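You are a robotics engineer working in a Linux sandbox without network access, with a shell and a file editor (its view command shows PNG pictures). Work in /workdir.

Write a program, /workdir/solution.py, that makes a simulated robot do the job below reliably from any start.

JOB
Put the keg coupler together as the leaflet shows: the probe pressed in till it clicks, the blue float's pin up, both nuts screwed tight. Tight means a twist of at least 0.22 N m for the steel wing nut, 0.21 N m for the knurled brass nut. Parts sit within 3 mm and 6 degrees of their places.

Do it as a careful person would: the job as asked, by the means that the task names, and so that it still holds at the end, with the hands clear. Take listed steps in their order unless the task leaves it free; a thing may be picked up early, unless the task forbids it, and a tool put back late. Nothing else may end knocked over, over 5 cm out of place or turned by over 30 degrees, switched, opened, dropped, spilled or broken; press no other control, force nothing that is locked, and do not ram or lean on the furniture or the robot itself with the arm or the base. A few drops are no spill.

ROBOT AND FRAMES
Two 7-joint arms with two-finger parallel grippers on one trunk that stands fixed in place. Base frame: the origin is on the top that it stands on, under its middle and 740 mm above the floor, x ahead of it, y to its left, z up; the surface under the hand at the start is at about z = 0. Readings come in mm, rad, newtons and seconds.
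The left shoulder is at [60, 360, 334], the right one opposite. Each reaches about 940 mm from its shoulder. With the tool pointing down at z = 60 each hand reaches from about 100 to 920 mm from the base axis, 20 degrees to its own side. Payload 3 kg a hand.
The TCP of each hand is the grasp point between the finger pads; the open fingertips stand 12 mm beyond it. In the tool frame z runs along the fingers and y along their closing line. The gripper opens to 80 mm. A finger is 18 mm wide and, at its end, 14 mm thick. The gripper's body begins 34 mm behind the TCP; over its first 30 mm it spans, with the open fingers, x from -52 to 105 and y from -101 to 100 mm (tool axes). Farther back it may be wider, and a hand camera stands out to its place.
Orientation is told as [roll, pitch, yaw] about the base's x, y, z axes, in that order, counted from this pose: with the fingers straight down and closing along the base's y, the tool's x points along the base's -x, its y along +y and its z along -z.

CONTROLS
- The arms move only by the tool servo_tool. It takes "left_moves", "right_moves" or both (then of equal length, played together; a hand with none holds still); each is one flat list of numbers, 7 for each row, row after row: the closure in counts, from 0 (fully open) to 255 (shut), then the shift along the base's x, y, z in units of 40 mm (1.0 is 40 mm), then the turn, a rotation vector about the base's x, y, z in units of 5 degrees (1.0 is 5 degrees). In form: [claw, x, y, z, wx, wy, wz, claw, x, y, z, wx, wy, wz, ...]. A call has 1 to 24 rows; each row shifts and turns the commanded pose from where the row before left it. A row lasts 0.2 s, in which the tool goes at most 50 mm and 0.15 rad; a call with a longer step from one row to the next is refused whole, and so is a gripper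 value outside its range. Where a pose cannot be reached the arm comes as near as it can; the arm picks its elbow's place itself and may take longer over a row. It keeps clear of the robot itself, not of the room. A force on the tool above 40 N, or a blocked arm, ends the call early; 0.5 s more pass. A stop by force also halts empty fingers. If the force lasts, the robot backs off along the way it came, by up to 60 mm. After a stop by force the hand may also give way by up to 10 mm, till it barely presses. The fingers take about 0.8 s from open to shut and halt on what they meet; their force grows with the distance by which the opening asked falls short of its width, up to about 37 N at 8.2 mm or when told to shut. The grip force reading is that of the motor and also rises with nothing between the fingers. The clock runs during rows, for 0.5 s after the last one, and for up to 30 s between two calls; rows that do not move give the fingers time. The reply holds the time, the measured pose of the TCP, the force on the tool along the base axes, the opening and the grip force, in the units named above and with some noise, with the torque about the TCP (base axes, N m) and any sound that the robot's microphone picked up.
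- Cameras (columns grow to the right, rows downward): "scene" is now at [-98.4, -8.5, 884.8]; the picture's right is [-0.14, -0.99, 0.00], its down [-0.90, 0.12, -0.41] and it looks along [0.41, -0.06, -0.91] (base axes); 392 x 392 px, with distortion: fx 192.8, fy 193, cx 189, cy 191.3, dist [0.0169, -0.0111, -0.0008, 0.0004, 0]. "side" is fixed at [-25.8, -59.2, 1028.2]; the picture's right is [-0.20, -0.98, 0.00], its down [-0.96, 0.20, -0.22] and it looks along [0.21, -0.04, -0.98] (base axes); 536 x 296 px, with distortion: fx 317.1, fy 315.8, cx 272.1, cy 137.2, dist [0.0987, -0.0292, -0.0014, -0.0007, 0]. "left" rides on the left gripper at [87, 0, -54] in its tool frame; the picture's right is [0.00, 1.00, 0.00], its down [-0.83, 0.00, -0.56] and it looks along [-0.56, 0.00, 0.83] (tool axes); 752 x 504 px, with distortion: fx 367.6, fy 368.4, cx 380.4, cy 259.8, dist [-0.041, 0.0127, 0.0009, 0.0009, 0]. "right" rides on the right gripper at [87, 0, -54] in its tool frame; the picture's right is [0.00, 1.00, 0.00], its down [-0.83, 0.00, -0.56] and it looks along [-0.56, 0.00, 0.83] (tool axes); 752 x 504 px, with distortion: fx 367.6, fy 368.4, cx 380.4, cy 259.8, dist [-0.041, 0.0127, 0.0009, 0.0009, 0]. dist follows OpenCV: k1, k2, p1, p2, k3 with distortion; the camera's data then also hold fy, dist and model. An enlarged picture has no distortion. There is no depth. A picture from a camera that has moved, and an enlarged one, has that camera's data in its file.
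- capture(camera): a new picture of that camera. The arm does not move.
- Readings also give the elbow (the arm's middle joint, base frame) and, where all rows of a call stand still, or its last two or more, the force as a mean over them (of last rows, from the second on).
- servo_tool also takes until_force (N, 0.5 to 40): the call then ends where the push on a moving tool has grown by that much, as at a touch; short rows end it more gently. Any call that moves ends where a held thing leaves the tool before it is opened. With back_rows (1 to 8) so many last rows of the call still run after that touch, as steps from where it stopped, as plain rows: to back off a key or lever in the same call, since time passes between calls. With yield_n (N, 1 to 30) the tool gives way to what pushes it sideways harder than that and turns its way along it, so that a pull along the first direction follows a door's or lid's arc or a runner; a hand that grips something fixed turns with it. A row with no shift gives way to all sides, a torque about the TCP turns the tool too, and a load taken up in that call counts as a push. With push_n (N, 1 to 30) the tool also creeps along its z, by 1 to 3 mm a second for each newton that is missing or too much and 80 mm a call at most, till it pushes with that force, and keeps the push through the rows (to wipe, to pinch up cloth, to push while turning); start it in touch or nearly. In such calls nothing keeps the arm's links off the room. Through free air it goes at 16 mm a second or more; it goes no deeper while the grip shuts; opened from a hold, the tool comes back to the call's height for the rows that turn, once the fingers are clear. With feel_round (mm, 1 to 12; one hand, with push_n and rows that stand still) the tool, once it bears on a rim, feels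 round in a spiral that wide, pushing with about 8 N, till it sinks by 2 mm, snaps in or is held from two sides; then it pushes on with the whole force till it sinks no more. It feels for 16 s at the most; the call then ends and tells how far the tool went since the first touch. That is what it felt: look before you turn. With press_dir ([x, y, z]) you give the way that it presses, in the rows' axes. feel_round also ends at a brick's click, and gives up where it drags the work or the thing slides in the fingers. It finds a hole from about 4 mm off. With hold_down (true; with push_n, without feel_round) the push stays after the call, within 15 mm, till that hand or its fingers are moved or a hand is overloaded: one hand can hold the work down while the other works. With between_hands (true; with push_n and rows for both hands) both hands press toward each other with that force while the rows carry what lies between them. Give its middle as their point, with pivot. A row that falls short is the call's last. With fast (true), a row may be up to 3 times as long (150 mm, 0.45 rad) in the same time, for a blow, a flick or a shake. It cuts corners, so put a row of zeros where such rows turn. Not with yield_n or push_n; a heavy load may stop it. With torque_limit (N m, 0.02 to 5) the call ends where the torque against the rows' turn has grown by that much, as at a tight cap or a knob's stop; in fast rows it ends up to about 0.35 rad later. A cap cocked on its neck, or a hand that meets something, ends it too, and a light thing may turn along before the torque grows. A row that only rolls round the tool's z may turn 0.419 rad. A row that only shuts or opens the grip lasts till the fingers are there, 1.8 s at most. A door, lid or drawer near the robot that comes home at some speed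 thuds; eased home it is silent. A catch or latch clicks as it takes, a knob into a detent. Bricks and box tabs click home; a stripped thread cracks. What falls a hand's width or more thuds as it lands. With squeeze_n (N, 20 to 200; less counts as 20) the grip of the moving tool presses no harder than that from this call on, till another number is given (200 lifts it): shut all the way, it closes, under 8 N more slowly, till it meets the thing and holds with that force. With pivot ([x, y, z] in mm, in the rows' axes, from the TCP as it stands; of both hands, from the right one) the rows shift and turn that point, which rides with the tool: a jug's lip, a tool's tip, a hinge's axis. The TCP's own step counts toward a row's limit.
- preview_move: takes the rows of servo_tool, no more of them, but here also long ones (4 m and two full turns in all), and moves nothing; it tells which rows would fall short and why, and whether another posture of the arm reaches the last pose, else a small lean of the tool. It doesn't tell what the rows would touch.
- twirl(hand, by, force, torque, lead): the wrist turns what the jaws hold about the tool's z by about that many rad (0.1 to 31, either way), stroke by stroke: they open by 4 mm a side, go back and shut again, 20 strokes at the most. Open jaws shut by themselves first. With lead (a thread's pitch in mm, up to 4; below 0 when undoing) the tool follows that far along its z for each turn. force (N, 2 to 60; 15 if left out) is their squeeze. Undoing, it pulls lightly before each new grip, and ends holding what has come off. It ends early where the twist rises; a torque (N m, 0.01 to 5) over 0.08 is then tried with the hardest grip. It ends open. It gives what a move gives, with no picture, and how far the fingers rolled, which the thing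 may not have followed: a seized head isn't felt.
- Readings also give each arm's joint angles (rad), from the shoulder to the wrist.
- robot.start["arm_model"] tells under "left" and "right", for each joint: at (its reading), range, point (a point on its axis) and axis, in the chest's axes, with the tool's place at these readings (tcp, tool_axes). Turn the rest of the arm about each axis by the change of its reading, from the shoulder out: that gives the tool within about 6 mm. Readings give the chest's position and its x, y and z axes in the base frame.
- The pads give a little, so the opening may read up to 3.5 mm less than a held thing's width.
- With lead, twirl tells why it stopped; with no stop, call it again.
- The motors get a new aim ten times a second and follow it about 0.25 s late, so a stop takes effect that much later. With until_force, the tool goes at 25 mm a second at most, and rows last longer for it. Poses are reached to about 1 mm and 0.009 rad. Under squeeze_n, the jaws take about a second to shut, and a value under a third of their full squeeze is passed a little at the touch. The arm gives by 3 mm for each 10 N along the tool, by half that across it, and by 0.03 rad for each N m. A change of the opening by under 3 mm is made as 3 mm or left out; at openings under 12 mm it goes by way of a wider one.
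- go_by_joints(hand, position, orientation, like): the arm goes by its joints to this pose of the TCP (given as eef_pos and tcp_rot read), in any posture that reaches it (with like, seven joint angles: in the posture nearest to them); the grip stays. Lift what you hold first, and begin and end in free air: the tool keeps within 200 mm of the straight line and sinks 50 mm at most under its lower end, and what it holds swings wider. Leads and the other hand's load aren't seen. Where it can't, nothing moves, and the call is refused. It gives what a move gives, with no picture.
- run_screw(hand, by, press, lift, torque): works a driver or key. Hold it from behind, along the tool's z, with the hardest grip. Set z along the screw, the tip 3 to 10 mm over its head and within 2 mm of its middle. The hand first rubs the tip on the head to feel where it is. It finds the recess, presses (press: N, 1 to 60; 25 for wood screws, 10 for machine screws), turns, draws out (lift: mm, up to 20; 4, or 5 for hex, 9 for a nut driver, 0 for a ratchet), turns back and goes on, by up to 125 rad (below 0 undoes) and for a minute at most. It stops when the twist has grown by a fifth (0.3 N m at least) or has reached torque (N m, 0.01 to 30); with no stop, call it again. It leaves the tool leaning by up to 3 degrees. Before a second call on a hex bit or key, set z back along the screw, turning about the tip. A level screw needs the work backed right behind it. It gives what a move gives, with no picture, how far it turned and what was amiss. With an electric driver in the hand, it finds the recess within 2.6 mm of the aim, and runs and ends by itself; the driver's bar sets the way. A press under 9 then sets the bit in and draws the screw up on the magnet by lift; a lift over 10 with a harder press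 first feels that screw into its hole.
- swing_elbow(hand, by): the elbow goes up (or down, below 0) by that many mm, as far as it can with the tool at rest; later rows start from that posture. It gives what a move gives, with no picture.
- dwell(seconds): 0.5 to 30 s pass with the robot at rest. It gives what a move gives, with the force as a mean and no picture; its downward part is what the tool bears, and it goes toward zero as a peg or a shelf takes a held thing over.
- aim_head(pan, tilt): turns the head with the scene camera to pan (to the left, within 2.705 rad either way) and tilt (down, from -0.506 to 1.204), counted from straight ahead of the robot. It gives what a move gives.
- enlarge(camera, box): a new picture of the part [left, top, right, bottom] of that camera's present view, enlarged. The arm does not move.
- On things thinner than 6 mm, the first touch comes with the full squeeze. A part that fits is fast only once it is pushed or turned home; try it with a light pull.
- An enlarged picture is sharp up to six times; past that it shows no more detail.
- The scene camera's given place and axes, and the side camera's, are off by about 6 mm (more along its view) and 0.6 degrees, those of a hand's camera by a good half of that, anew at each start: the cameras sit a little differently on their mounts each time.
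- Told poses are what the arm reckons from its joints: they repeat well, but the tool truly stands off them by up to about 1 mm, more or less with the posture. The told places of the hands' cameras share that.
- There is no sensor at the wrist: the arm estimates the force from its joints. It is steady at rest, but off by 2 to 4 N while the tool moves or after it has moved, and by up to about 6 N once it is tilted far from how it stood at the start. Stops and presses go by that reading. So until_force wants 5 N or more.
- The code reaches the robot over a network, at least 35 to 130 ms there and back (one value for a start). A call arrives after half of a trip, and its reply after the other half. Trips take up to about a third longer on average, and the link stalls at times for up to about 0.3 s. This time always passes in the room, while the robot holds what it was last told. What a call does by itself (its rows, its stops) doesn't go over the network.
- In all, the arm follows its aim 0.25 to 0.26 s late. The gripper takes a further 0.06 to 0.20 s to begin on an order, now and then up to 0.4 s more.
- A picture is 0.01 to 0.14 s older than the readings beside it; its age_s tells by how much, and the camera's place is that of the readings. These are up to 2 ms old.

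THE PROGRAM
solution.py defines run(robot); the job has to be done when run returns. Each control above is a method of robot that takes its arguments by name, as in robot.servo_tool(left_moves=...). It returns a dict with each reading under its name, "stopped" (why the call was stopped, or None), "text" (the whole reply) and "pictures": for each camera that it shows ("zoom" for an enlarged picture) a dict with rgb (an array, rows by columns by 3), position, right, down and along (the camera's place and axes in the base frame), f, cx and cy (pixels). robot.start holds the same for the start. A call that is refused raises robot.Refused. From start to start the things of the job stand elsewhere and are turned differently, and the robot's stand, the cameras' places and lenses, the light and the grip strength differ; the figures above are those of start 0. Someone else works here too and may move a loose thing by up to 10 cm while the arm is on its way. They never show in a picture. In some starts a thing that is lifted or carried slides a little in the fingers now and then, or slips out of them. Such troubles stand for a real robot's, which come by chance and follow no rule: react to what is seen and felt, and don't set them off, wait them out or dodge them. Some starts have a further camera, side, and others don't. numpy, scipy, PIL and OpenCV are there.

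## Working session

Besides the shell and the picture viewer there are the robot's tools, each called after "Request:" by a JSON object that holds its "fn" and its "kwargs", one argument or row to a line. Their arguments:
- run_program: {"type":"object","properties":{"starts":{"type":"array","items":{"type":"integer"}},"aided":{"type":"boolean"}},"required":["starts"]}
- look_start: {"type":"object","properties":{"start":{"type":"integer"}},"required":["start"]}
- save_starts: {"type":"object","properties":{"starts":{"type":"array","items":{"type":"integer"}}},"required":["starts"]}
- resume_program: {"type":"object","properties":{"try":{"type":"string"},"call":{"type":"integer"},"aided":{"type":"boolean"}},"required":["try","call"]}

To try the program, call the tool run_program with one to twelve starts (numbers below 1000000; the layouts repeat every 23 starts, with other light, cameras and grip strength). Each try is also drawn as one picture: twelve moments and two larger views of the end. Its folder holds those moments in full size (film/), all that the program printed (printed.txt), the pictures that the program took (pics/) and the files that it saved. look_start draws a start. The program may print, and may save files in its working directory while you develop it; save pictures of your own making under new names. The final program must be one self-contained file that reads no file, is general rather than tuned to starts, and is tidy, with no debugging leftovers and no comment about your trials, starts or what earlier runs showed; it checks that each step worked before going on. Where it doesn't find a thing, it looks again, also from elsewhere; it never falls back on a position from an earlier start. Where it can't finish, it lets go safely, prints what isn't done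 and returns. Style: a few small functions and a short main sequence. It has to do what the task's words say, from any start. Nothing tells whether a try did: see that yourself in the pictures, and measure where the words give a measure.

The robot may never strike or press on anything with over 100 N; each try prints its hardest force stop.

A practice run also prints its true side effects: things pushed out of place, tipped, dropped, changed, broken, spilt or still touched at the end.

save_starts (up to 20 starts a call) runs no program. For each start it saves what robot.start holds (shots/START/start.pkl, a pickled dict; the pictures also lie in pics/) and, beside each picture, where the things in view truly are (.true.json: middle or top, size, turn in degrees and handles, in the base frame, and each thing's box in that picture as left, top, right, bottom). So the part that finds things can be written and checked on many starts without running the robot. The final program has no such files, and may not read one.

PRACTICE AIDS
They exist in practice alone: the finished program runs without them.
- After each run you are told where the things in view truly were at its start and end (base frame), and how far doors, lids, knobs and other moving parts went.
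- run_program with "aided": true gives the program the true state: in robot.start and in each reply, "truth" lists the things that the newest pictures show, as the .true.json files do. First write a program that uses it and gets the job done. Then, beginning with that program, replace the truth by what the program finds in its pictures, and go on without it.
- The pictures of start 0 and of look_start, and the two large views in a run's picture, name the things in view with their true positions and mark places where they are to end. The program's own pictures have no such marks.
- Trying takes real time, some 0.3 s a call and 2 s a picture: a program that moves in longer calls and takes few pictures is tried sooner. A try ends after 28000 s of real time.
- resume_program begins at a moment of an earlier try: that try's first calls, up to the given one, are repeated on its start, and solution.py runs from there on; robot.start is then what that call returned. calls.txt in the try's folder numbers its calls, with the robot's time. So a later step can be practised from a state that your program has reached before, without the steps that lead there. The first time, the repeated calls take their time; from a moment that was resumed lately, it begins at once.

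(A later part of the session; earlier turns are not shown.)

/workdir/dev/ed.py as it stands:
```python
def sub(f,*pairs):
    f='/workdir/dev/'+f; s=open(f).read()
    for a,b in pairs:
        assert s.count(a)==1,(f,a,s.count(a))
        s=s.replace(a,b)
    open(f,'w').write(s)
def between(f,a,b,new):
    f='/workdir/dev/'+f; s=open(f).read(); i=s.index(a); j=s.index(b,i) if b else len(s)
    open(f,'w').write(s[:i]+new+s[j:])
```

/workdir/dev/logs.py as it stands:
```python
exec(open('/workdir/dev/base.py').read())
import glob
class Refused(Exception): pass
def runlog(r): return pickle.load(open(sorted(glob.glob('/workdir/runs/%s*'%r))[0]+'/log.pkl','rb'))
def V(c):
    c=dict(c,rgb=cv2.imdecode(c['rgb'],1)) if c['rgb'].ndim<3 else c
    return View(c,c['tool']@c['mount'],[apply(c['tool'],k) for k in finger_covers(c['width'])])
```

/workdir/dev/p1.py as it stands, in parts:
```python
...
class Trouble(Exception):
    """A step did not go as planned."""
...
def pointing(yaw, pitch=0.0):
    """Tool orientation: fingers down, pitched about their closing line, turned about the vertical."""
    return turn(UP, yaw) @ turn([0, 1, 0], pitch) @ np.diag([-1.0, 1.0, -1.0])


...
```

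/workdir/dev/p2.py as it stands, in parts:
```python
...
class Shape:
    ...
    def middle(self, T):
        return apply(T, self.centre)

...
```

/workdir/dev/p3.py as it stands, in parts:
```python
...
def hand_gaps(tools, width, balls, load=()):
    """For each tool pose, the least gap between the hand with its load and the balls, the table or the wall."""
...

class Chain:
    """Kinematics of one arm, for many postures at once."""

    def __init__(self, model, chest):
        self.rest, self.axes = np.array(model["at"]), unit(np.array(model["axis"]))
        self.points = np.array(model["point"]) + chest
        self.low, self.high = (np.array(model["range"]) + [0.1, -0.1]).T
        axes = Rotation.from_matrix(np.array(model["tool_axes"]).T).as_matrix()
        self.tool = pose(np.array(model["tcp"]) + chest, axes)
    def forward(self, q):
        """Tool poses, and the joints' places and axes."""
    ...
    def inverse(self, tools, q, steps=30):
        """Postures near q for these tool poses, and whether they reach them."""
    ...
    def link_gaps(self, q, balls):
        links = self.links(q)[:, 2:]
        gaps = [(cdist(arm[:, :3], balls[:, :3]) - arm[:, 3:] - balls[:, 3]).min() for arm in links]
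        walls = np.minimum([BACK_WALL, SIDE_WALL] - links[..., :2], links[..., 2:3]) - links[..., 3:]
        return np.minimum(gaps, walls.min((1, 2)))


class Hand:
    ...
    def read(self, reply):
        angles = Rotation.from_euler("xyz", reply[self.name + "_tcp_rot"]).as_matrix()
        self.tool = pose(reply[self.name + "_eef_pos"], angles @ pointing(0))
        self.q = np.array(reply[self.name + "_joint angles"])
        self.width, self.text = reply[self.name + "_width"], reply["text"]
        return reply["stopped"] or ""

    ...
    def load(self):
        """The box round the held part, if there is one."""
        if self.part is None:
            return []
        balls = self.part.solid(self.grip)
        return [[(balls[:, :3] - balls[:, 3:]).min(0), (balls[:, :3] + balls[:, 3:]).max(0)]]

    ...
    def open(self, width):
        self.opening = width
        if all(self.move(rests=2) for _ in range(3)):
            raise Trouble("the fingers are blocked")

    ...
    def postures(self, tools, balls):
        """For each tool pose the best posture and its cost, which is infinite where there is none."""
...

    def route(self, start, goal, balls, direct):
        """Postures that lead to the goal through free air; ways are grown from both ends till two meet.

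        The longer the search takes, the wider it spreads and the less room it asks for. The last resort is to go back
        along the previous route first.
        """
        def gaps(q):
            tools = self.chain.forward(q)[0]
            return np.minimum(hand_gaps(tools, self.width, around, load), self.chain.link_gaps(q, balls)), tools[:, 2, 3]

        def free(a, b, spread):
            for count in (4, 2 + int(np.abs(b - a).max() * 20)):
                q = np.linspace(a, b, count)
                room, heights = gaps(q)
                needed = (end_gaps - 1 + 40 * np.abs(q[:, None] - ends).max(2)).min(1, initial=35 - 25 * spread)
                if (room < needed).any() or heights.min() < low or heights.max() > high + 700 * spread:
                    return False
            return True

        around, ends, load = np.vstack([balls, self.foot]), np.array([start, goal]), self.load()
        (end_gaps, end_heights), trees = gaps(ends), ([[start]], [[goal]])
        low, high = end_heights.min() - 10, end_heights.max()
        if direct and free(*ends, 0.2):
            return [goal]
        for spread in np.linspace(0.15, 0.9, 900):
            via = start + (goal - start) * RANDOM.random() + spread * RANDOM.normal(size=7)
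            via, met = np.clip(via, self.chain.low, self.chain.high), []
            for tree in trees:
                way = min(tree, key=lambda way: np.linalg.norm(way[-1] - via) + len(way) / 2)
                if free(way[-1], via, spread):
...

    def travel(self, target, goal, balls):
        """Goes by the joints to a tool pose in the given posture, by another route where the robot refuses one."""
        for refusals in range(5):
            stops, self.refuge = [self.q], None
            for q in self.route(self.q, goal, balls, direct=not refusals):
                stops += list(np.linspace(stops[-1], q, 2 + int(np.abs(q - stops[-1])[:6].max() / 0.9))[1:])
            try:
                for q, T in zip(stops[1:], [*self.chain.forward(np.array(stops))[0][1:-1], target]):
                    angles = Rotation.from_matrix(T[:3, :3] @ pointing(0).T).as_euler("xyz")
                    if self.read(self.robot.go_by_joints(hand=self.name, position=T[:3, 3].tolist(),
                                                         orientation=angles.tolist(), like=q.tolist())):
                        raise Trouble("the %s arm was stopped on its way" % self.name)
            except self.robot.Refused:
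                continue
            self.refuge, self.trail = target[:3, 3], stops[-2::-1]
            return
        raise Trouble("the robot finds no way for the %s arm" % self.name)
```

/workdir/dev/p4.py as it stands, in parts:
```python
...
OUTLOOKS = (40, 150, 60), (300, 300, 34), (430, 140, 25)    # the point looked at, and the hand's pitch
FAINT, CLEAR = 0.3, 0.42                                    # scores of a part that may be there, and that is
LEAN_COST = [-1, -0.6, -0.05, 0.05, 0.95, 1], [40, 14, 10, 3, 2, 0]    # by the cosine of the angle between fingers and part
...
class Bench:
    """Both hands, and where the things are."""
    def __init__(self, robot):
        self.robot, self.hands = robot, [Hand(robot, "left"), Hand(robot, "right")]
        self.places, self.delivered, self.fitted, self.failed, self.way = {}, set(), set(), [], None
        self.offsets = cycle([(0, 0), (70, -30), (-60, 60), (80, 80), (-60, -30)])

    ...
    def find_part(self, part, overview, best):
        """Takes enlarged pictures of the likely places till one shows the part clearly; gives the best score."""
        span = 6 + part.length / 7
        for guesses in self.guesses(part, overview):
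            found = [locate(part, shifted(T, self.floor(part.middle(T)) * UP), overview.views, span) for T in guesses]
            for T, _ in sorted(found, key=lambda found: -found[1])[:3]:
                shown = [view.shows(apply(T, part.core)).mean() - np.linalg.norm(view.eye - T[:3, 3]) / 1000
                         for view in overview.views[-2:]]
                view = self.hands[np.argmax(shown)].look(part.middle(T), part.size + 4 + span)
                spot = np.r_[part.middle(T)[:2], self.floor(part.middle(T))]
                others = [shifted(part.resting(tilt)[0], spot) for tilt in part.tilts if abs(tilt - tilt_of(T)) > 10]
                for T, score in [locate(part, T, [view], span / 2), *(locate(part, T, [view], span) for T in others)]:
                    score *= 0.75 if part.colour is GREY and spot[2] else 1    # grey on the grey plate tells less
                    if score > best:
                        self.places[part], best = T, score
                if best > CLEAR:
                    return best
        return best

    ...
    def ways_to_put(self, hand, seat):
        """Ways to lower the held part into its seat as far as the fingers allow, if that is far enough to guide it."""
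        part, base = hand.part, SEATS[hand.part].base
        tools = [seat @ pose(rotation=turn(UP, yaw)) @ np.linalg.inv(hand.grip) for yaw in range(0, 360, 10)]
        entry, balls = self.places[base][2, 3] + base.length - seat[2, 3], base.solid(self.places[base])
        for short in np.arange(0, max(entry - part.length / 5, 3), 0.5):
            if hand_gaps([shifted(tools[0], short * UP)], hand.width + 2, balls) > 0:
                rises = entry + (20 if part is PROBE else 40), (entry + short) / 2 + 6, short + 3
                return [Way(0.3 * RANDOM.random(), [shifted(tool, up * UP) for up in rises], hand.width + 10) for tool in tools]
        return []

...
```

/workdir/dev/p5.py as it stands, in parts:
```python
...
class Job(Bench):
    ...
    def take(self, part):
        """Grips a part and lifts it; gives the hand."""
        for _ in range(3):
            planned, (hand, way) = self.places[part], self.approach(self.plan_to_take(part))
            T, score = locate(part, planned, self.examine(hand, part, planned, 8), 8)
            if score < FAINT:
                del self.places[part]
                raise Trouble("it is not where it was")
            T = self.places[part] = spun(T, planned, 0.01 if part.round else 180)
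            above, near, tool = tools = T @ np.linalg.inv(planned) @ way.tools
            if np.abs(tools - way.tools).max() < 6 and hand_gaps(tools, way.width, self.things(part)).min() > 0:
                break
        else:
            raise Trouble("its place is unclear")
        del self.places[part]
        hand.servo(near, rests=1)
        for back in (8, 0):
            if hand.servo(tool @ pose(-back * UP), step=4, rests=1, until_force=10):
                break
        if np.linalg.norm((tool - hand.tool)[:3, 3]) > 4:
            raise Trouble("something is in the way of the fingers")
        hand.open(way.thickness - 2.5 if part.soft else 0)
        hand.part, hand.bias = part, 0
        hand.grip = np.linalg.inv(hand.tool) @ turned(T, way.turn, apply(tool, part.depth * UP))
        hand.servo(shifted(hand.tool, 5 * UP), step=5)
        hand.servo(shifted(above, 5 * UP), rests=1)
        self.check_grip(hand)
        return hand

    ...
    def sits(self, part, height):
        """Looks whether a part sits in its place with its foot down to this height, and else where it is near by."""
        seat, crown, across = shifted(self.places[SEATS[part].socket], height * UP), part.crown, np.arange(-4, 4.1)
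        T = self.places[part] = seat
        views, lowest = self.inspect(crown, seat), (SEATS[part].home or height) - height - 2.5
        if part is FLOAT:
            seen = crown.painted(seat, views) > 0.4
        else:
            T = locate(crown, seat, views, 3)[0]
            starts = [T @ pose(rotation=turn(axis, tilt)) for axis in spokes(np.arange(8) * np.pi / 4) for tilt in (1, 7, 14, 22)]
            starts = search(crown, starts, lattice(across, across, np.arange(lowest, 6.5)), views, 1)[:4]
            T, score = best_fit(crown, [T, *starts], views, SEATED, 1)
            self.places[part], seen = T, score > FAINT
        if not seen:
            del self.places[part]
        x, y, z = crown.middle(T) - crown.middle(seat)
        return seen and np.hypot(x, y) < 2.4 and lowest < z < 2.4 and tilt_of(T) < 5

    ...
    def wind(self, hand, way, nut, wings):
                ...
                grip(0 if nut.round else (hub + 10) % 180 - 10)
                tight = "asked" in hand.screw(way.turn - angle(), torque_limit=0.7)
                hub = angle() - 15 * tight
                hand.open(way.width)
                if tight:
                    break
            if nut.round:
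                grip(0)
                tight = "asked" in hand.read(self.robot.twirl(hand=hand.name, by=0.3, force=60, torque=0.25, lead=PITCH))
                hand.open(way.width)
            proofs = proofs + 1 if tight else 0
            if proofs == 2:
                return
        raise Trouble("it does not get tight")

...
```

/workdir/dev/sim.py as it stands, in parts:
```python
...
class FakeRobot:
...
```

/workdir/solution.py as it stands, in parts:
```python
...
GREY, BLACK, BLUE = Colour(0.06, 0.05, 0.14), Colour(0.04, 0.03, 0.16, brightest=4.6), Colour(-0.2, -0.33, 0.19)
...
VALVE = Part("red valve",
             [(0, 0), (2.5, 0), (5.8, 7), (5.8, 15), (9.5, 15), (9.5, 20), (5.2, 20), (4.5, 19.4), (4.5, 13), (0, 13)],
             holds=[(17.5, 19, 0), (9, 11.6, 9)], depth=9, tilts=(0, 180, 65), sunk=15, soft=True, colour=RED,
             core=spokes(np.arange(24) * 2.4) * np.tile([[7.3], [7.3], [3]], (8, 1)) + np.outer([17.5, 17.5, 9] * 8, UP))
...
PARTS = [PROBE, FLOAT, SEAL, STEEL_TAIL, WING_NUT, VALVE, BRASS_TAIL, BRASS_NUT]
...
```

```bash
cd /workdir/dev; for f in p3 p4 p5; do cp $f.py old/${f}_037.py; done; cat > /tmp/e1.py <<'EOF'
exec(open('/workdir/dev/ed.py').read())
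sub('p4.py',
("FAINT, CLEAR = 0.3, 0.42                                    # scores of a part that may be there, and that is",
 "KNOWN, FAINT, CLEAR = 0.24, 0.3, 0.42                       # scores that confirm a part, hint at it, and find it"),
("self.places, self.delivered, self.fitted, self.failed, self.way = {}, set(), set(), [], None",
 "self.places, self.delivered, self.fitted, self.failed, self.mistaken, self.way = {}, set(), set(), [], [], None"),
("""                    score *= 0.75 if part.colour is GREY and spot[2] else 1    # grey on the grey plate tells less
""","""                    score *= 0.75 if part.colour is GREY and spot[2] else 1    # grey on the grey plate tells less
                    score *= 0.7 ** sum(np.linalg.norm(part.middle(T) - point) < 20 for point in self.mistaken)
"""),
("hand.width + 2, balls) > 0:","hand.width + 2, balls) > (1.5 if part is VALVE else 0):"))
sub('p5.py',
("""            if score < FAINT:
                del self.places[part]
""","""            if score < KNOWN:
                self.mistaken.append(part.middle(self.places.pop(part)))
"""),
("T, score > FAINT","T, score > KNOWN"),
("torque=0.25","torque=0.23"))
sub('p3.py',
("""    def route(self, start, goal, balls, direct):""",
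'''    def gaps(self, q, balls):
        """For each posture the least gap round the arm with its load, and the tool's height."""
        tools = self.chain.forward(q)[0]
        at_hand = hand_gaps(tools, self.width, np.vstack([balls, self.foot]), self.load())
        return np.minimum(at_hand, self.chain.link_gaps(q, balls)), tools[:, 2, 3]

    def route(self, start, goal, balls, direct):'''),
("""        def gaps(q):
            tools = self.chain.forward(q)[0]
            return np.minimum(hand_gaps(tools, self.width, around, load), self.chain.link_gaps(q, balls)), tools[:, 2, 3]

""",""),
("room, heights = gaps(q)","room, heights = self.gaps(q, balls)"),
("""        around, ends, load = np.vstack([balls, self.foot]), np.array([start, goal]), self.load()
        (end_gaps, end_heights), trees = gaps(ends), ([[start]], [[goal]])
""","""        ends, trees = np.array([start, goal]), ([[start]], [[goal]])
        end_gaps, end_heights = self.gaps(ends, balls)
"""))
between('p3.py',"    def travel(",None,'''    def lowered(self, stops, balls):
        """These postures with the hand as low as there is room for, so that a part that slips out does not fall far."""
        tools = self.chain.forward(stops)[0]
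        heights, sinking = tools[:, 2, 3].copy(), np.pad(np.ones(len(stops) - 2, bool), 1)
        for level in np.arange(heights.max(), heights[[0, -1]].min(), -10):
            tools[:, 2, 3] = np.minimum(heights, level)
            q, reached = self.chain.inverse(tools, stops, 5)
            blocked = (heights > level) & ~(reached & (self.gaps(q, balls)[0] > 30) & (np.abs(q - stops).max(1) < 0.15))
            sinking &= np.convolve(blocked, [1, 1, 1])[1:-1] == 0
            stops = np.where(sinking[:, None], q, stops)
        return stops

    def travel(self, target, goal, balls):
        """Goes by the joints to a tool pose in the given posture, by another route where the robot refuses one.

        A part is carried slowly and low.
        """
        for refusals in range(5):
            stops, self.refuge = [self.q, *self.route(self.q, goal, balls, direct=not refusals)], None
            if self.part and not refusals:
                stops = self.lowered(stepped(stops, 0.08), balls)
            stops = stepped(stops, 0.12 if self.part else 0.9)
            try:
                for q, T in zip(stops[1:], [*self.chain.forward(stops)[0][1:-1], target]):
                    angles = Rotation.from_matrix(T[:3, :3] @ pointing(0).T).as_euler("xyz")
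                    if self.read(self.robot.go_by_joints(hand=self.name, position=T[:3, 3].tolist(),
                                                         orientation=angles.tolist(), like=q.tolist())):
                        raise Trouble("the %s arm was stopped on its way" % self.name)
            except self.robot.Refused:
                continue
            self.refuge, self.trail = target[:3, 3], list(stops[-2::-1])
            return
        raise Trouble("the robot finds no way for the %s arm" % self.name)
''')
sub('p3.py',("class Chain:",'''def stepped(postures, most):
    """The way through these postures, in steps in which no joint but the last turns by more than so many rad."""
    legs = [np.linspace(a, b, 2 + int(np.abs(b - a)[:6].max() / most))[1:] for a, b in zip(postures, postures[1:])]
    return np.vstack([postures[0], *legs])


class Chain:'''))
EOF
python3 /tmp/e1.py; ./mk; cat sim.py; ls /tmp/route*.pkl | wc -l; cat e_route0.py
```

```text
# offline stand-in robot for planning tests
exec(open('/workdir/dev/base.py').read()); exec(open('/workdir/dev/p4.py').read())
PO=pickle.load(open('/workdir/data/poses.pkl','rb'))
class FakeRobot:
    def __init__(s,k):
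        import os
        s.start=pickle.load(open(f'/workdir/shots/{k}/start.pkl','rb'))
def bench(s):
    b=Bench(FakeRobot(s)); pl=pickle.load(open(f'/workdir/data/places{s}.pkl','rb')); tr=load(s)['truth']
    t=tr['leaflet']
    b.places={COUPLER:pl['coupler'],POST:pl['post'],LEAFLET:pose([*t['centre'][:2],0],turn(UP,t['yaw']+90)),HOLDERS[0]:pl['h0'],HOLDERS[1]:pl['h1']}
    for p,n in zip(PARTS,['steel probe','blue check float','black seal','steel hose tail','steel wing nut','red gas valve','brass hose tail','knurled brass nut']):
        t=tr[n]; T=PO.get((s,n),pl.get(n))
        if T is None or abs(T[2,2])>0.95:
            T=pose(t['centre'],turn(UP,t['yaw']+90*(p is WING_NUT))@turn([1,0,0],180*(t['tilt']>120)))@pose(-(10 if p is WING_NUT else p.length/2)*UP)
        b.places[p]=T
    return b
23
# collects route problems
exec(open('/workdir/dev/sim.py').read())
for s in map(int,sys.argv[1:]):
    b=bench(s); P=[]
    b.places[BORE]=b.places[COUPLER]; b.places[PORT]=b.places[COUPLER]@pose([0,-60,0])
    for h in b.hands:
        h.q=PARKED; h.tool=h.chain.forward(PARKED[None])[0][0]
    def goto(h,q,tag):
        o=b.other(h)
        if np.abs(o.q-PARKED).max()>0.1: goto(o,PARKED,'park')
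        P.append((s,tag,h.name,h.q,q,np.vstack([b.things(),o.body(o.q)]),h.width,h.part and PARTS.index(h.part),h.grip)); h.q=q
    for p in PARTS:
        c,h,w,q=b.plan_to_take(p); n=p.name.split()[-1]; S=SEATS[p]; seat=shifted(b.places[S.socket],S.height*UP)
        if h is not None:
            h.width=w.width; goto(h,q,'take '+n)
            G=np.linalg.inv(w.tools[-1])@turned(b.places[p],w.turn,apply(w.tools[-1],p.depth*UP))
            del b.places[p]; h.part,h.grip,h.width=p,G,w.thickness-1
            c2,h2,w2,q=b.plan([h],b.ways_to_put(h,seat))
            if h2 is None: c2,h2,w2,q=b.plan([h],b.ways_to_lay(h))
            if h2: goto(h,q,'put '+n)
            h.part=None
        T=b.places[p]=shifted(b.places[S.socket],(S.home or S.height)*UP)
        above=[*T[:2,3],max(T[2,3]+p.length+35,155)]
        c,h,w,q=b.plan(b.hands,[Way(0,[pose(above,pointing(yaw))],50) for yaw in range(0,360,20)])
        h.width=50; goto(h,q,'look '+n)
    pickle.dump(P,open('/tmp/route%d.pkl'%s,'wb'))
```

```bash
cd /workdir/dev; cat > e_low.py <<'EOF'
exec(open('/workdir/dev/sim.py').read())
for s in map(int,sys.argv[1:]):
    b=Bench(FakeRobot(s)); out=[]
    for _,tag,hn,q0,q,balls,w,p,G in pickle.load(open('/tmp/route%d.pkl'%s,'rb')):
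        if p is None: continue
        h=b.hands[hn=='right']; h.q,h.width,h.grip=q0,w,G; h.part=PARTS[p]
        try: r=[q0,*h.route(h.q,q,balls,True)]
        except Trouble: out.append('FAIL'); continue
        t=time.time(); a=stepped(r,0.08); l=stepped(h.lowered(a,balls),0.12); t=time.time()-t
        ga,za=h.gaps(stepped(a,0.02),balls); gl,zl=h.gaps(stepped(l,0.02),balls)
        X=h.chain.forward(l)[0][:,:3,3]
        out.append('%s n%d>%d z%d>%d g%d>%d s%d'%(tag[4:7],len(a),len(l),za.mean(),zl.mean(),ga.min(),gl.min(),np.linalg.norm(np.diff(X,axis=0),axis=1).max())+(' %.1fs'%t if t>0.5 else ''))
    print(s,'|'.join(out),flush=True)
EOF
./par e_low.py
```

```text
0 pro n31>32 z190>162 g12>12 s34 0.7s|flo n8>9 z136>129 g33>33 s46|sea n8>8 z142>140 g34>34 s38|tai n18>20 z203>161 g30>30 s43|nut n16>16 z184>171 g20>20 s32|val n25>26 z207>182 g16>16 s43 0.7s|tai n15>16 z146>121 g17>17 s47|nut n15>17 z200>151 g33>31 s64
1 pro n26>29 z128>92 g-2>-2 s30|flo n15>16 z148>122 g40>30 s32|sea n11>13 z160>132 g40>36 s32|tai n9>10 z169>150 g39>34 s46|nut n12>14 z165>151 g31>31 s31|val n13>14 z125>108 g20>20 s27|tai n7>7 z170>139 g18>18 s41|nut n16>18 z209>190 g28>28 s55 0.6s
2 pro n17>20 z157>133 g19>19 s40|flo n13>13 z161>123 g38>31 s34|sea n8>8 z143>143 g31>30 s34|tai n19>19 z185>135 g26>26 s37|nut n14>15 z169>136 g37>37 s37|val n26>26 z186>135 g6>6 s48 0.8s|tai n12>12 z112>111 g18>18 s28|nut n9>10 z132>117 g27>27 s42
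3 pro n16>17 z169>133 g15>15 s32|flo n11>18 z169>120 g38>32 s17|sea n10>10 z158>146 g40>35 s30|tai n15>16 z157>135 g33>30 s31|nut n12>14 z203>183 g10>10 s32|val n17>21 z168>159 g19>19 s55|tai n19>21 z208>137 g18>18 s54|nut n12>13 z162>143 g24>24 s38
4 pro n29>29 z177>145 g18>18 s56|flo n10>11 z149>117 g30>30 s59|sea n8>8 z143>139 g35>32 s45|tai n8>8 z160>154 g31>31 s37|nut n15>18 z168>134 g27>27 s33|val n15>15 z138>118 g22>22 s32|tai n8>8 z132>124 g18>18 s34|nut n11>11 z138>129 g32>32 s35
5 pro n35>38 z168>136 g15>15 s44 0.8s|flo n13>13 z146>127 g39>31 s39|sea n8>8 z141>139 g33>30 s44|tai n11>12 z161>147 g35>30 s31|nut n12>13 z159>138 g31>31 s37|val n15>15 z132>119 g21>21 s51|tai n13>13 z134>124 g18>18 s37|nut n12>12 z139>129 g34>34 s35
6 pro n40>40 z193>145 g1>1 s47 0.9s|flo n10>12 z141>129 g17>17 s40|sea n10>12 z158>127 g40>38 s50|tai n10>11 z140>129 g31>29 s62|nut n11>11 z167>160 g32>32 s39|FAIL|tai n12>14 z157>144 g17>17 s55|nut n30>36 z196>191 g22>22 s53 0.5s
7 pro n9>10 z90>67 g26>26 s55|flo n8>10 z185>148 g39>34 s66|sea n6>6 z138>136 g30>30 s49|tai n11>11 z156>148 g32>30 s38|nut n11>13 z194>153 g35>30 s41|val n11>11 z170>118 g20>20 s41|tai n12>13 z136>120 g18>18 s24|nut n7>7 z154>154 g18>18 s43
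8 pro n22>23 z183>147 g18>18 s73|flo n15>17 z171>170 g27>27 s42|sea n7>7 z139>137 g32>32 s48|tai n14>14 z167>141 g38>30 s36|nut n10>10 z209>169 g22>22 s61|val n10>11 z155>142 g11>11 s37|tai n16>17 z141>117 g18>18 s27|nut n10>12 z162>131 g33>33 s46
9 pro n12>12 z113>89 g20>20 s54|flo n12>13 z178>127 g26>26 s47|sea n7>7 z138>135 g31>31 s43|tai n14>15 z209>162 g37>33 s73|nut n16>18 z171>128 g31>31 s30|val n27>34 z183>135 g19>19 s48 0.6s|tai n13>13 z147>130 g17>17 s30|nut n9>10 z156>143 g31>31 s37
10 pro n33>34 z282>186 g-9>-9 s58 0.6s|flo n13>14 z145>128 g39>30 s32|sea n8>8 z136>127 g31>31 s44|tai n9>10 z159>151 g31>31 s28|nut n14>20 z222>155 g40>32 s36|val n14>14 z172>112 g13>13 s42|tai n13>13 z198>134 g18>18 s35|nut n11>11 z171>148 g34>34 s30
11 pro n18>19 z195>145 g11>11 s47|flo n28>32 z105>88 g8>8 s40|sea n12>12 z140>126 g34>34 s46|tai n10>10 z176>158 g23>23 s63|nut n12>14 z190>145 g32>32 s38|val n9>12 z176>127 g21>21 s43|tai n13>14 z138>128 g14>14 s31|nut n12>14 z201>113 g34>34 s32
12 pro n25>28 z203>145 g15>15 s31|flo n10>12 z145>122 g36>35 s52|sea n11>13 z196>134 g39>35 s35|tai n14>14 z168>139 g37>30 s36|nut n13>15 z170>141 g37>36 s30|val n11>14 z198>160 g21>21 s58|tai n16>17 z140>115 g18>18 s24|nut n14>22 z210>125 g35>29 s49
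13 pro n24>25 z199>152 g18>18 s53|flo n10>11 z140>133 g36>32 s40|sea n12>12 z147>132 g38>30 s30|tai n13>13 z165>141 g37>37 s46|nut n12>14 z159>138 g30>29 s34|val n16>20 z200>183 g19>19 s34 0.5s|tai n16>17 z140>117 g18>18 s27|nut n12>16 z159>133 g35>34 s55
14 pro n27>27 z157>125 g18>18 s43|flo n17>18 z144>119 g40>30 s32|sea n8>8 z141>141 g31>30 s36|tai n9>9 z160>149 g34>31 s51|nut n10>16 z225>152 g31>31 s44|val n16>16 z130>116 g20>20 s34|tai n8>8 z127>127 g18>18 s26|nut n10>11 z169>129 g35>31 s46
15 pro n23>23 z176>158 g18>18 s33|flo n11>12 z171>137 g39>37 s29|sea n9>10 z144>135 g36>36 s45|tai n14>15 z146>136 g30>29 s26|nut n14>18 z153>138 g37>37 s40|val n11>11 z140>125 g22>22 s43|tai n18>18 z148>127 g18>18 s33|nut n11>12 z209>141 g19>19 s52
16 pro n19>20 z210>149 g15>15 s53|flo n10>11 z134>125 g33>33 s40|sea n9>10 z145>139 g36>34 s36|tai n12>14 z194>159 g37>35 s29|nut n12>16 z218>178 g39>37 s50|val n11>11 z173>138 g22>22 s59|tai n12>12 z185>132 g17>17 s35|nut n14>16 z199>168 g14>14 s32 0.6s
17 pro n8>8 z114>82 g25>25 s40|flo n9>9 z137>130 g33>33 s46|sea n9>11 z144>136 g36>31 s31|tai n9>10 z151>134 g26>26 s50|nut n11>12 z193>171 g36>35 s36|val n10>11 z133>115 g21>21 s37|tai n10>11 z178>141 g21>21 s46|nut n13>14 z158>140 g35>31 s34
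18 pro n20>22 z192>160 g3>3 s44|flo n9>9 z131>124 g31>31 s43|sea n8>8 z141>136 g34>32 s40|tai n17>19 z201>137 g36>31 s26|nut n20>22 z150>146 g10>10 s42|val n8>8 z122>116 g21>21 s30|tai n17>18 z177>122 g18>18 s28|nut n11>11 z144>112 g35>30 s63
19 pro n5>5 z69>69 g11>11 s20|flo n9>9 z149>119 g37>33 s60|sea n11>13 z187>123 g34>34 s50|tai n9>10 z170>162 g34>28 s58|nut n10>12 z221>149 g30>28 s66|val n24>41 z251>183 g19>19 s42 0.7s|tai n18>21 z174>119 g13>13 s24|nut n11>12 z143>130 g26>26 s45
20 pro n43>45 z206>169 g13>13 s36 0.6s|flo n9>10 z134>126 g34>33 s43|sea n7>7 z141>140 g31>30 s37|tai n9>10 z187>160 g36>35 s43|nut n16>22 z186>165 g31>31 s32|val n8>9 z172>127 g20>20 s43|tai n14>17 z180>118 g14>14 s29|nut n8>9 z173>122 g30>30 s50
21 pro n24>26 z270>126 g5>5 s32 0.6s|flo n17>22 z191>137 g29>29 s25|sea n15>15 z196>191 g39>33 s55|tai n10>11 z158>150 g33>30 s30|nut n11>13 z178>137 g20>20 s49|val n11>11 z158>132 g22>22 s44|tai n12>12 z120>117 g18>18 s28|nut n19>20 z180>128 g28>28 s27 0.6s
22 pro n37>39 z201>208 g19>19 s63 0.5s|flo n10>10 z132>124 g33>33 s47|sea n8>9 z130>121 g31>31 s56|tai n5>5 z155>148 g28>28 s69|nut n14>15 z169>138 g36>34 s38|val n8>8 z178>122 g22>22 s53|tai n11>16 z197>134 g18>18 s23|nut n19>20 z171>145 g24>24 s61
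```

```bash
cd /workdir/dev; head -30 e_rank.py e_fix.py e_grip.py e_sits.py | cut -c1-220; (time ./par e_fix.py) 2>&1 | cut -c1-200 | tail -30
```

```text
==> e_rank.py <==
__name__='x'; exec(open('/workdir/dev/e_find.py').read())
import os
if os.path.exists('/tmp/patch.py'): exec(open('/tmp/patch.py').read())
runs=sorted(os.path.basename(r) for r in glob.glob('/workdir/runs/03[04]_*'))
for k in map(int,sys.argv[1:]):
  for run in runs[k:k+1]+(runs[23:] if k==22 else []):
    b=Bench(FR()); out=[]; t0=time.time()
    for n,(i,views,truth) in enumerate(surveys(run)):
        if n>1: break
        f='/tmp/fix_%s_%d.pkl'%(run,i); FX=[COUPLER,POST,*HOLDERS,LEAFLET]
        if not os.path.exists(f):
            b.find_fixtures(Overview(views, (-20, -430), (620, 400), 2.5)); pickle.dump([b.places[s] for s in FX],open(f,'wb'))
        b.places=dict(zip(FX,pickle.load(open(f,'rb')))); ov=Overview(views)
        g=ov.guesses; ov.guesses=lambda s,r,c,free: g(s,r,20,free)
        for p,t in truth.items():
            if t['centre'][2]>24: continue
            tilt=min(p.tilts,key=lambda a: abs(min(a,360-a)-t['tilt'])); keep=p.tilts,p.socket; p.tilts,p.socket=(tilt,),None
            G=next(b.guesses(p,ov)); p.tilts,p.socket=keep
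            r=[k for k,T in enumerate(G) if np.linalg.norm((p.middle(T)-t['centre'])[:2])<6+p.length/7]
            if not r or r[0]>0: out.append('%s:%s'%(N[p][:7],r[0] if r else 'X'))
        out.append('|')
    print(k,run,*out,'%.0fs'%(time.time()-t0),flush=True)

==> e_fix.py <==
__name__='x'; exec(open('/workdir/dev/e_find.py').read())
import os
runs=sorted(os.path.basename(r) for r in glob.glob('/workdir/runs/03[04]_*'))
for k in map(int,sys.argv[1:]):
  for run in runs[k:k+1]+(runs[23:] if k==22 else []):
    b=Bench(FR()); out=[]
    for n,(i,views,truth) in enumerate(surveys(run)):
        if n>0: break
        f='/tmp/fix_%s_%d.pkl'%(run,i); FX=[COUPLER,POST,*HOLDERS,LEAFLET]
        b.find_fixtures(Overview(views, (-20, -430), (620, 400), 2.5)); old=pickle.load(open(f,'rb'))
        if np.abs(old[2]-b.places[HOLDERS[0]]).max()>100: old[2:4]=old[3],old[2]
        d=[np.abs(s.solid(b.places[s]).mean(0)-s.solid(T).mean(0)).max() for s,T in zip(FX,old)]
        out.append(np.round(d))
    log=pickle.load(open('/workdir/runs/%s/log.pkl'%run,'rb'))['log']
    for cam in('left','right'):
        cs=[c for c in log if c['cam']==cam and c['box'] is not None][:2]
        if not cs: continue
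        h=b.hands[cam=='right']; it=iter(cs); h.picture=lambda box: (lambda c:dict(c,rgb=cv2.imdecode(c['rgb'],1)))(next(it)); h.width=cs[0]['width']
        bf=best_fit; got=[]
        def best_fit(*a):
            r=bf(*a); got.append(r[1]); return r
        h.calibrate(); best_fit=bf
        out.append('%.2f d%.1f'%(got[0],np.abs(h.mount-[c for c in log if c['cam']==cam][-1]['mount']).max()))
    print(k,run,*out,flush=True)

==> e_grip.py <==
exec(open('/workdir/dev/logs.py').read()); exec(open('/workdir/dev/p4.py').read()); exec(open('/workdir/dev/p5.py').read())
KEY=dict(zip(PARTS,['probe','float','seal','steel hose','wing','valve','brass hose','brass nut']))
class H:
    def look(s,*a): return V(s.c)
    def holds(s): return True
def old(self, hand):
        part, before, across = hand.part, hand.tool @ hand.grip, np.arange(-8, 8.1)
        view, axes = hand.look(part.middle(before), part.size + 5), hand.tool[:3, :3].T
        if part.soft and hand.width > 1.5 * part.radius:
            squash = np.diag([1, min(hand.width / 2 / part.radius, 1), 1, 1])
            view.matrix = view.matrix @ hand.tool @ squash @ np.linalg.inv(hand.tool)
        starts = [turned(before, roll, part.middle(before), axes[0]) for roll in ((0, -7, 7) if part.soft else (0,))]
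        starts = [turned(T, pitch, part.middle(T), axes[1]) for T in starts for pitch in range(-24, 25, 3)]
        starts = search(part, starts, lattice(across, [0], across) @ axes, [view], 1)[:4]
        freedom = np.diag([2, 1, 2, 0.1 if part.soft else 0.04, 0.1, 0.05]) @ np.kron(np.eye(2), axes)
        (T, score), slid = best_fit(part, [before], [view], freedom), best_fit(part, starts, [view], freedom)
        T, score = slid if slid[1] > 1.1 * score else (T, score)
        return T,score
def new(self, hand):
        part, before, across = hand.part, hand.tool @ hand.grip, np.arange(-8, 8.1)
        view, axes = hand.look(part.middle(before), part.size + 5), hand.tool[:3, :3].T
        if part.soft and hand.width > 1.5 * part.radius:
            squash = np.diag([1, min(hand.width / 2 / part.radius, 1), 1, 1])
            view.matrix = view.matrix @ hand.tool @ squash @ np.linalg.inv(hand.tool)
        pivot, normal = apply(hand.tool, part.depth * UP), np.cross(before[:3, 2], axes[1])
        skewed = [turned(before, skew, pivot, normal) for skew in (0, -4, 4, -8, 8)]
        starts = [turned(T, pitch, part.middle(T), axes[1]) for T in skewed for pitch in range(-24, 25, 3)]
        starts = search(part, starts, lattice(across, [0], across) @ axes, [view], 1)[:4]
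        freedom = np.diag([2, 1, 2, 0.1 if part.soft else 0.04, 0.1, 0.05]) @ np.kron(np.eye(2), axes)
        (T, score), slid = best_fit(part, skewed, [view], freedom), best_fit(part, starts, [view], freedom)

==> e_sits.py <==
exec(open('/workdir/dev/logs.py').read()); exec(open('/workdir/dev/p4.py').read()); exec(open('/workdir/dev/p5.py').read())
N={v:k for k,v in list(globals().items()) if isinstance(v,Part)}
_bf=best_fit
def best_fit(*a):
    global SC
    r=_bf(*a); SC=r[1]; return r
for run in sys.argv[1:]:
    d=pickle.load(open('/workdir/runs/%s/log.pkl'%run,'rb')); log=d['log']
    if 'BORE' not in d['places']: continue
    j=Job.__new__(Job); j.places={BORE:d['places']['BORE'],PORT:d['places']['PORT']}
    groups=[]
    for i,c in enumerate(log):
        f=[f for f in c.get('fits',[]) if f[3] in('sits','find_sockets')]
        if not f: continue
        n=f[0][0].split('.')[0]
        if groups and groups[-1][0]==n and groups[-1][1][-1]==i-1 and len(groups[-1][1])<2: groups[-1][1].append(i)
        else: groups.append((n,[i]))
    nxt={'BORE':PROBE,'PROBE':FLOAT,'FLOAT':SEAL,'SEAL':STEEL_TAIL,'STEEL_TAIL':WING_NUT,'PORT':VALVE,'VALVE':BRASS_TAIL,'BRASS_TAIL':BRASS_NUT}
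    pos=[];neg=[]
    for n,ii in groups:
        views=[V(log[i]) for i in ii]; j.inspect=lambda *a: views
        for p,out in ((globals()[n],pos),(nxt.get(n),neg)):
            if p not in PARTS: continue
            ok=j.sits(p,SEATS[p].height)
            if p is FLOAT: SC=p.crown.painted(shifted(j.places[BORE],90*UP),views)
            out.append('%s%s%d'%(N[p][:2]+N[p].partition('_')[2][:1].lower(),'+' if ok else '?' if p in j.places else '-',SC*100))
    print(run[9:],'POS',*pos,'\n    NEG',*neg,flush=True)
0 030_start0 [0. 0. 0. 0. 0.] 0.86 d0.1 0.87 d0.0
1 030_start1 [0. 0. 0. 0. 0.] 0.83 d0.0 0.88 d0.1
2 030_start10 [0. 0. 0. 0. 0.] 0.84 d0.1 0.85 d0.0
3 030_start11 [0. 0. 0. 0. 0.] 0.87 d0.0 0.89 d0.0
4 030_start12 [0. 0. 0. 0. 0.] 0.90 d0.1 0.87 d0.0
5 030_start13 [0. 0. 0. 0. 0.] 0.86 d0.0 0.86 d0.0
6 030_start2 [0. 0. 0. 0. 0.] 0.85 d0.0 0.85 d0.0
7 030_start3
8 030_start6 [0. 0. 0. 0. 0.] 0.86 d0.0 0.85 d0.0
9 030_start7 [0. 0. 0. 0. 0.] 0.88 d0.0 0.85 d0.0
10 030_start8 [0. 0. 0. 0. 0.] 0.88 d0.0 0.88 d0.0
11 030_start9 [0. 0. 0. 0. 0.] 0.87 d0.0 0.85 d0.0
12 034_start1 [0. 0. 0. 0. 0.] 0.83 d0.0 0.87 d0.0
13 034_start11 [0. 0. 0. 0. 0.] 0.87 d0.0 0.89 d0.0
14 034_start14 [0. 0. 0. 0. 0.] 0.87 d0.0 0.86 d0.0
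15 034_start15 [0. 0. 0. 0. 0.] 0.86 d0.0 0.87 d0.0
16 034_start16 [0. 0. 0. 0. 0.] 0.88 d0.1 0.86 d0.0
17 034_start17 [0. 0. 0. 0. 0.] 0.89 d0.1 0.86 d0.0
18 034_start18 [0. 0. 0. 0. 0.] 0.88 d0.0 0.86 d0.0
19 034_start19 [0. 0. 0. 0. 0.] 0.89 d0.0 0.86 d0.1
20 034_start20 [0. 0. 0. 0. 0.] 0.87 d0.0 0.85 d0.0
21 034_start21 [0. 0. 0. 0. 0.] 0.84 d0.0 0.88 d0.0
22 034_start22 [0. 0. 0. 0. 0.] 0.88 d0.1 0.85 d0.0
22 034_start3 [0. 0. 0. 0. 0.] 0.87 d0.0 0.90 d0.0

real	1m19.785s
user	2m18.488s
sys	0m1.759s
```

```bash
cd /workdir/dev; export OMP_NUM_THREADS=1; R=$(cd ../runs; ls -d 037_*); (python3 e_sits.py $(echo $R | cut -d' ' -f1-6) > /tmp/a.txt 2>&1 & python3 e_sits.py $(echo $R | cut -d' ' -f7-12) > /tmp/b.txt 2>&1; wait); cat /tmp/a.txt /tmp/b.txt | cut -c1-200
```

```text
127 POS PR+49 PR+45 FL+67 SE?53 SE+48 STt+34 WIn+39 WIn+46 VA+65 BRt+53 BRn-9 BRn-10 BRn-11 BRn-10 BRn-8 BRn-9 BRn-11 BRn-9 BRn-10 BRn-9 BRn-10 BRn-10 BRn-11 BRn-9 
    NEG VA-1 PR-11 FL-8 FL-9 SE-22 STt-22 STt?24 WIn-13 BRt-7 BRn-9
128 POS PR+55 PR+52 FL+71 SE?51 SE+45 STt+50 WIn+46 WIn+40 VA+64 BRt+48 BRn+48 BRn+50 BRn+55 
    NEG VA-1 PR-11 FL-11 FL-11 SE-20 STt-20 STt-21 WIn-14 BRt-6 BRn-12
129 POS PR+54 PR+53 FL+52 SE+48 STt+39 WIn+49 WIn+35 VA+67 BRt+55 BRn+55 BRn+55 
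    NEG VA-1 PR-11 FL-10 FL-11 SE-23 STt?24 WIn-14 BRt-6 BRn-11
130 POS PR+48 PR+43 FL+79 SE+46 STt+35 WIn+44 WIn+42 VA+62 BRt+60 BRn+48 BRn+45 
    NEG VA-1 PR-11 FL-7 FL-7 SE-20 STt-22 WIn-15 BRt-6 BRn-11
131 POS PR+52 PR+48 FL+67 SE?45 SE+45 STt+41 WIn+44 WIn+27 VA+61 BRt+49 BRn+52 BRn+50 
    NEG VA-0 PR-10 FL-14 FL-14 SE-22 STt-19 STt-19 WIn-15 BRt-5 BRn-7
132 POS PR+49 PR+46 FL+62 SE+49 STt+35 WIn+46 WIn+42 VA-1 VA-1 VA+66 BRt+58 BRn+55 BRn+56 
    NEG VA-1 PR-11 FL-7 FL-7 SE-19 STt-21 WIn-14 BRt-6 BRt-8 BRt-9 BRn-9
133 POS PR+44 PR+40 FL+59 SE+46 STt+32 WIn+43 WIn+39 VA+56 BRt+40 BRn+48 BRn+50 
    NEG VA-1 PR-11 FL-9 FL-9 SE-22 STt-22 WIn-11 BRt-7 BRn-10
134 POS PR+55 PR+51 FL+70 SE+51 STt+43 WIn+40 WIn+49 VA+62 BRt+48 BRn+55 BRn+56 
    NEG VA-1 PR-11 FL-11 FL-11 SE-21 STt?26 WIn-15 BRt-7 BRn-12
135 POS PR+49 PR+45 FL+81 SE+48 STt+44 WIn+42 WIn+38 VA-1 VA+54 BRt+52 BRn+55 BRn+57 
    NEG VA-1 PR-12 FL-12 FL-12 SE-20 STt-21 WIn-14 BRt-5 BRt-6 BRn-8
136 POS PR+40 PR+39 FL+85 SE+47 STt+31 WIn-13 WIn-9 WIn-11 WIn+44 WIn+41 VA+51 BRt+51 BRn+50 BRn+50 
    NEG VA-1 PR-11 FL-7 FL-8 SE-17 STt?26 WIn-13 BRt-5 BRn-9
137 POS PR+51 PR+50 FL+87 SE?58 SE+48 STt+44 WIn+47 WIn+39 VA+70 BRt+57 
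    NEG VA-1 PR-12 FL-12 FL-12 SE-16 STt-21 STt-21 WIn-13 BRt-6 BRn-10
138 POS PR-13 PR+47 PR+44 FL+80 SE-17 SE-17 SE-20 SE-16 SE-17 SE-17 SE-15 SE-20 SE-17 SE-19 SE-15 SE-17 SE-17 SE-19 
    NEG VA-0 PR-9 FL-6 FL-20 FL-20 SE-19 STt-15 STt-18 STt-17 STt-14 STt-13 STt-15 STt-13 STt-15 STt-13 STt-18 STt-16 STt-15 STt-15 STt-17
```

```bash
cd /workdir/dev; (time ./par e_rank.py) 2>&1 | cut -c1-200 | tail -30
```

```text
0 030_start0 PROBE:2 | FLOAT:1 PROBE:3 | 17s
1 030_start1 | PROBE:X | 16s
2 030_start10 | 7s
3 030_start11 | | 11s
4 030_start12 | 8s
5 030_start13 | | 9s
6 030_start2 | | 11s
7 030_start3 0s
8 030_start6 | 7s
9 030_start7 | | 15s
10 030_start8 | | 9s
11 030_start9 | | 15s
12 034_start1 | | 11s
13 034_start11 | 9s
14 034_start14 FLOAT:3 | 7s
15 034_start15 | 7s
16 034_start16 | | 11s
17 034_start17 PROBE:1 | 8s
18 034_start18 | WING_NU:X | 15s
19 034_start19 | | 11s
20 034_start20 | | 11s
21 034_start21 PROBE:1 | | 12s
22 034_start22 | | 8s
22 034_start3 | | 8s

real	2m9.659s
user	4m0.137s
sys	0m2.540s
```

```bash
cd /workdir/dev; cat > /tmp/e1.py <<'EOF'
exec(open('/workdir/dev/ed.py').read())
sub('p5.py',
("T, score > KNOWN","T, score > (KNOWN if part.radius > 12 else FAINT)    # small outlines fit by chance"))
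EOF
python3 /tmp/e1.py; grep -n "small outlines" p5.py; ./mk x_log.py; grep -h "take loc" ../runs/03[67]*/notes.txt | awk '{for(i=1;i<=NF;i++) if($i ~ /^v[12]$/) print $5, $(i+1)}' | sort -k1,1 -k2,2n | awk '{a[$1]=a[$1]" "$2} END{for(k in a) print k, substr(a[k],1,70)}'
```

```text
145:            self.places[part], seen = T, score > (KNOWN if part.radius > 12 else FAINT)    # small outlines fit by chance
STEEL_TAIL  0.43 0.46 0.49 0.49 0.49 0.5 0.51 0.53 0.53 0.54 0.54 0.54 0.54 0.56 
BRASS_TAIL  0.31 0.31 0.35 0.36 0.37 0.38 0.39 0.41 0.41 0.41 0.42 0.43 0.43 0.44
BRASS_NUT  0.01 0.01 0.02 0.03 0.03 0.03 0.03 0.03 0.04 0.04 0.04 0.05 0.05 0.05
WING_NUT  0.01 0.03 0.32 0.32 0.34 0.39 0.39 0.4 0.41 0.42 0.44 0.45 0.46 0.48 
VALVE  0.55 0.57 0.6 0.6 0.62 0.62 0.64 0.64 0.65 0.65 0.65 0.66 0.66 0.67 0
PROBE  0.37 0.38 0.38 0.44 0.48 0.49 0.49 0.49 0.5 0.51 0.51 0.52 0.53 0.53 
FLOAT  0.37 0.42 0.43 0.45 0.46 0.48 0.49 0.5 0.51 0.52 0.53 0.53 0.55 0.55 
SEAL  0.37 0.39 0.39 0.39 0.4 0.4 0.4 0.41 0.41 0.41 0.41 0.41 0.41 0.41 0.
```

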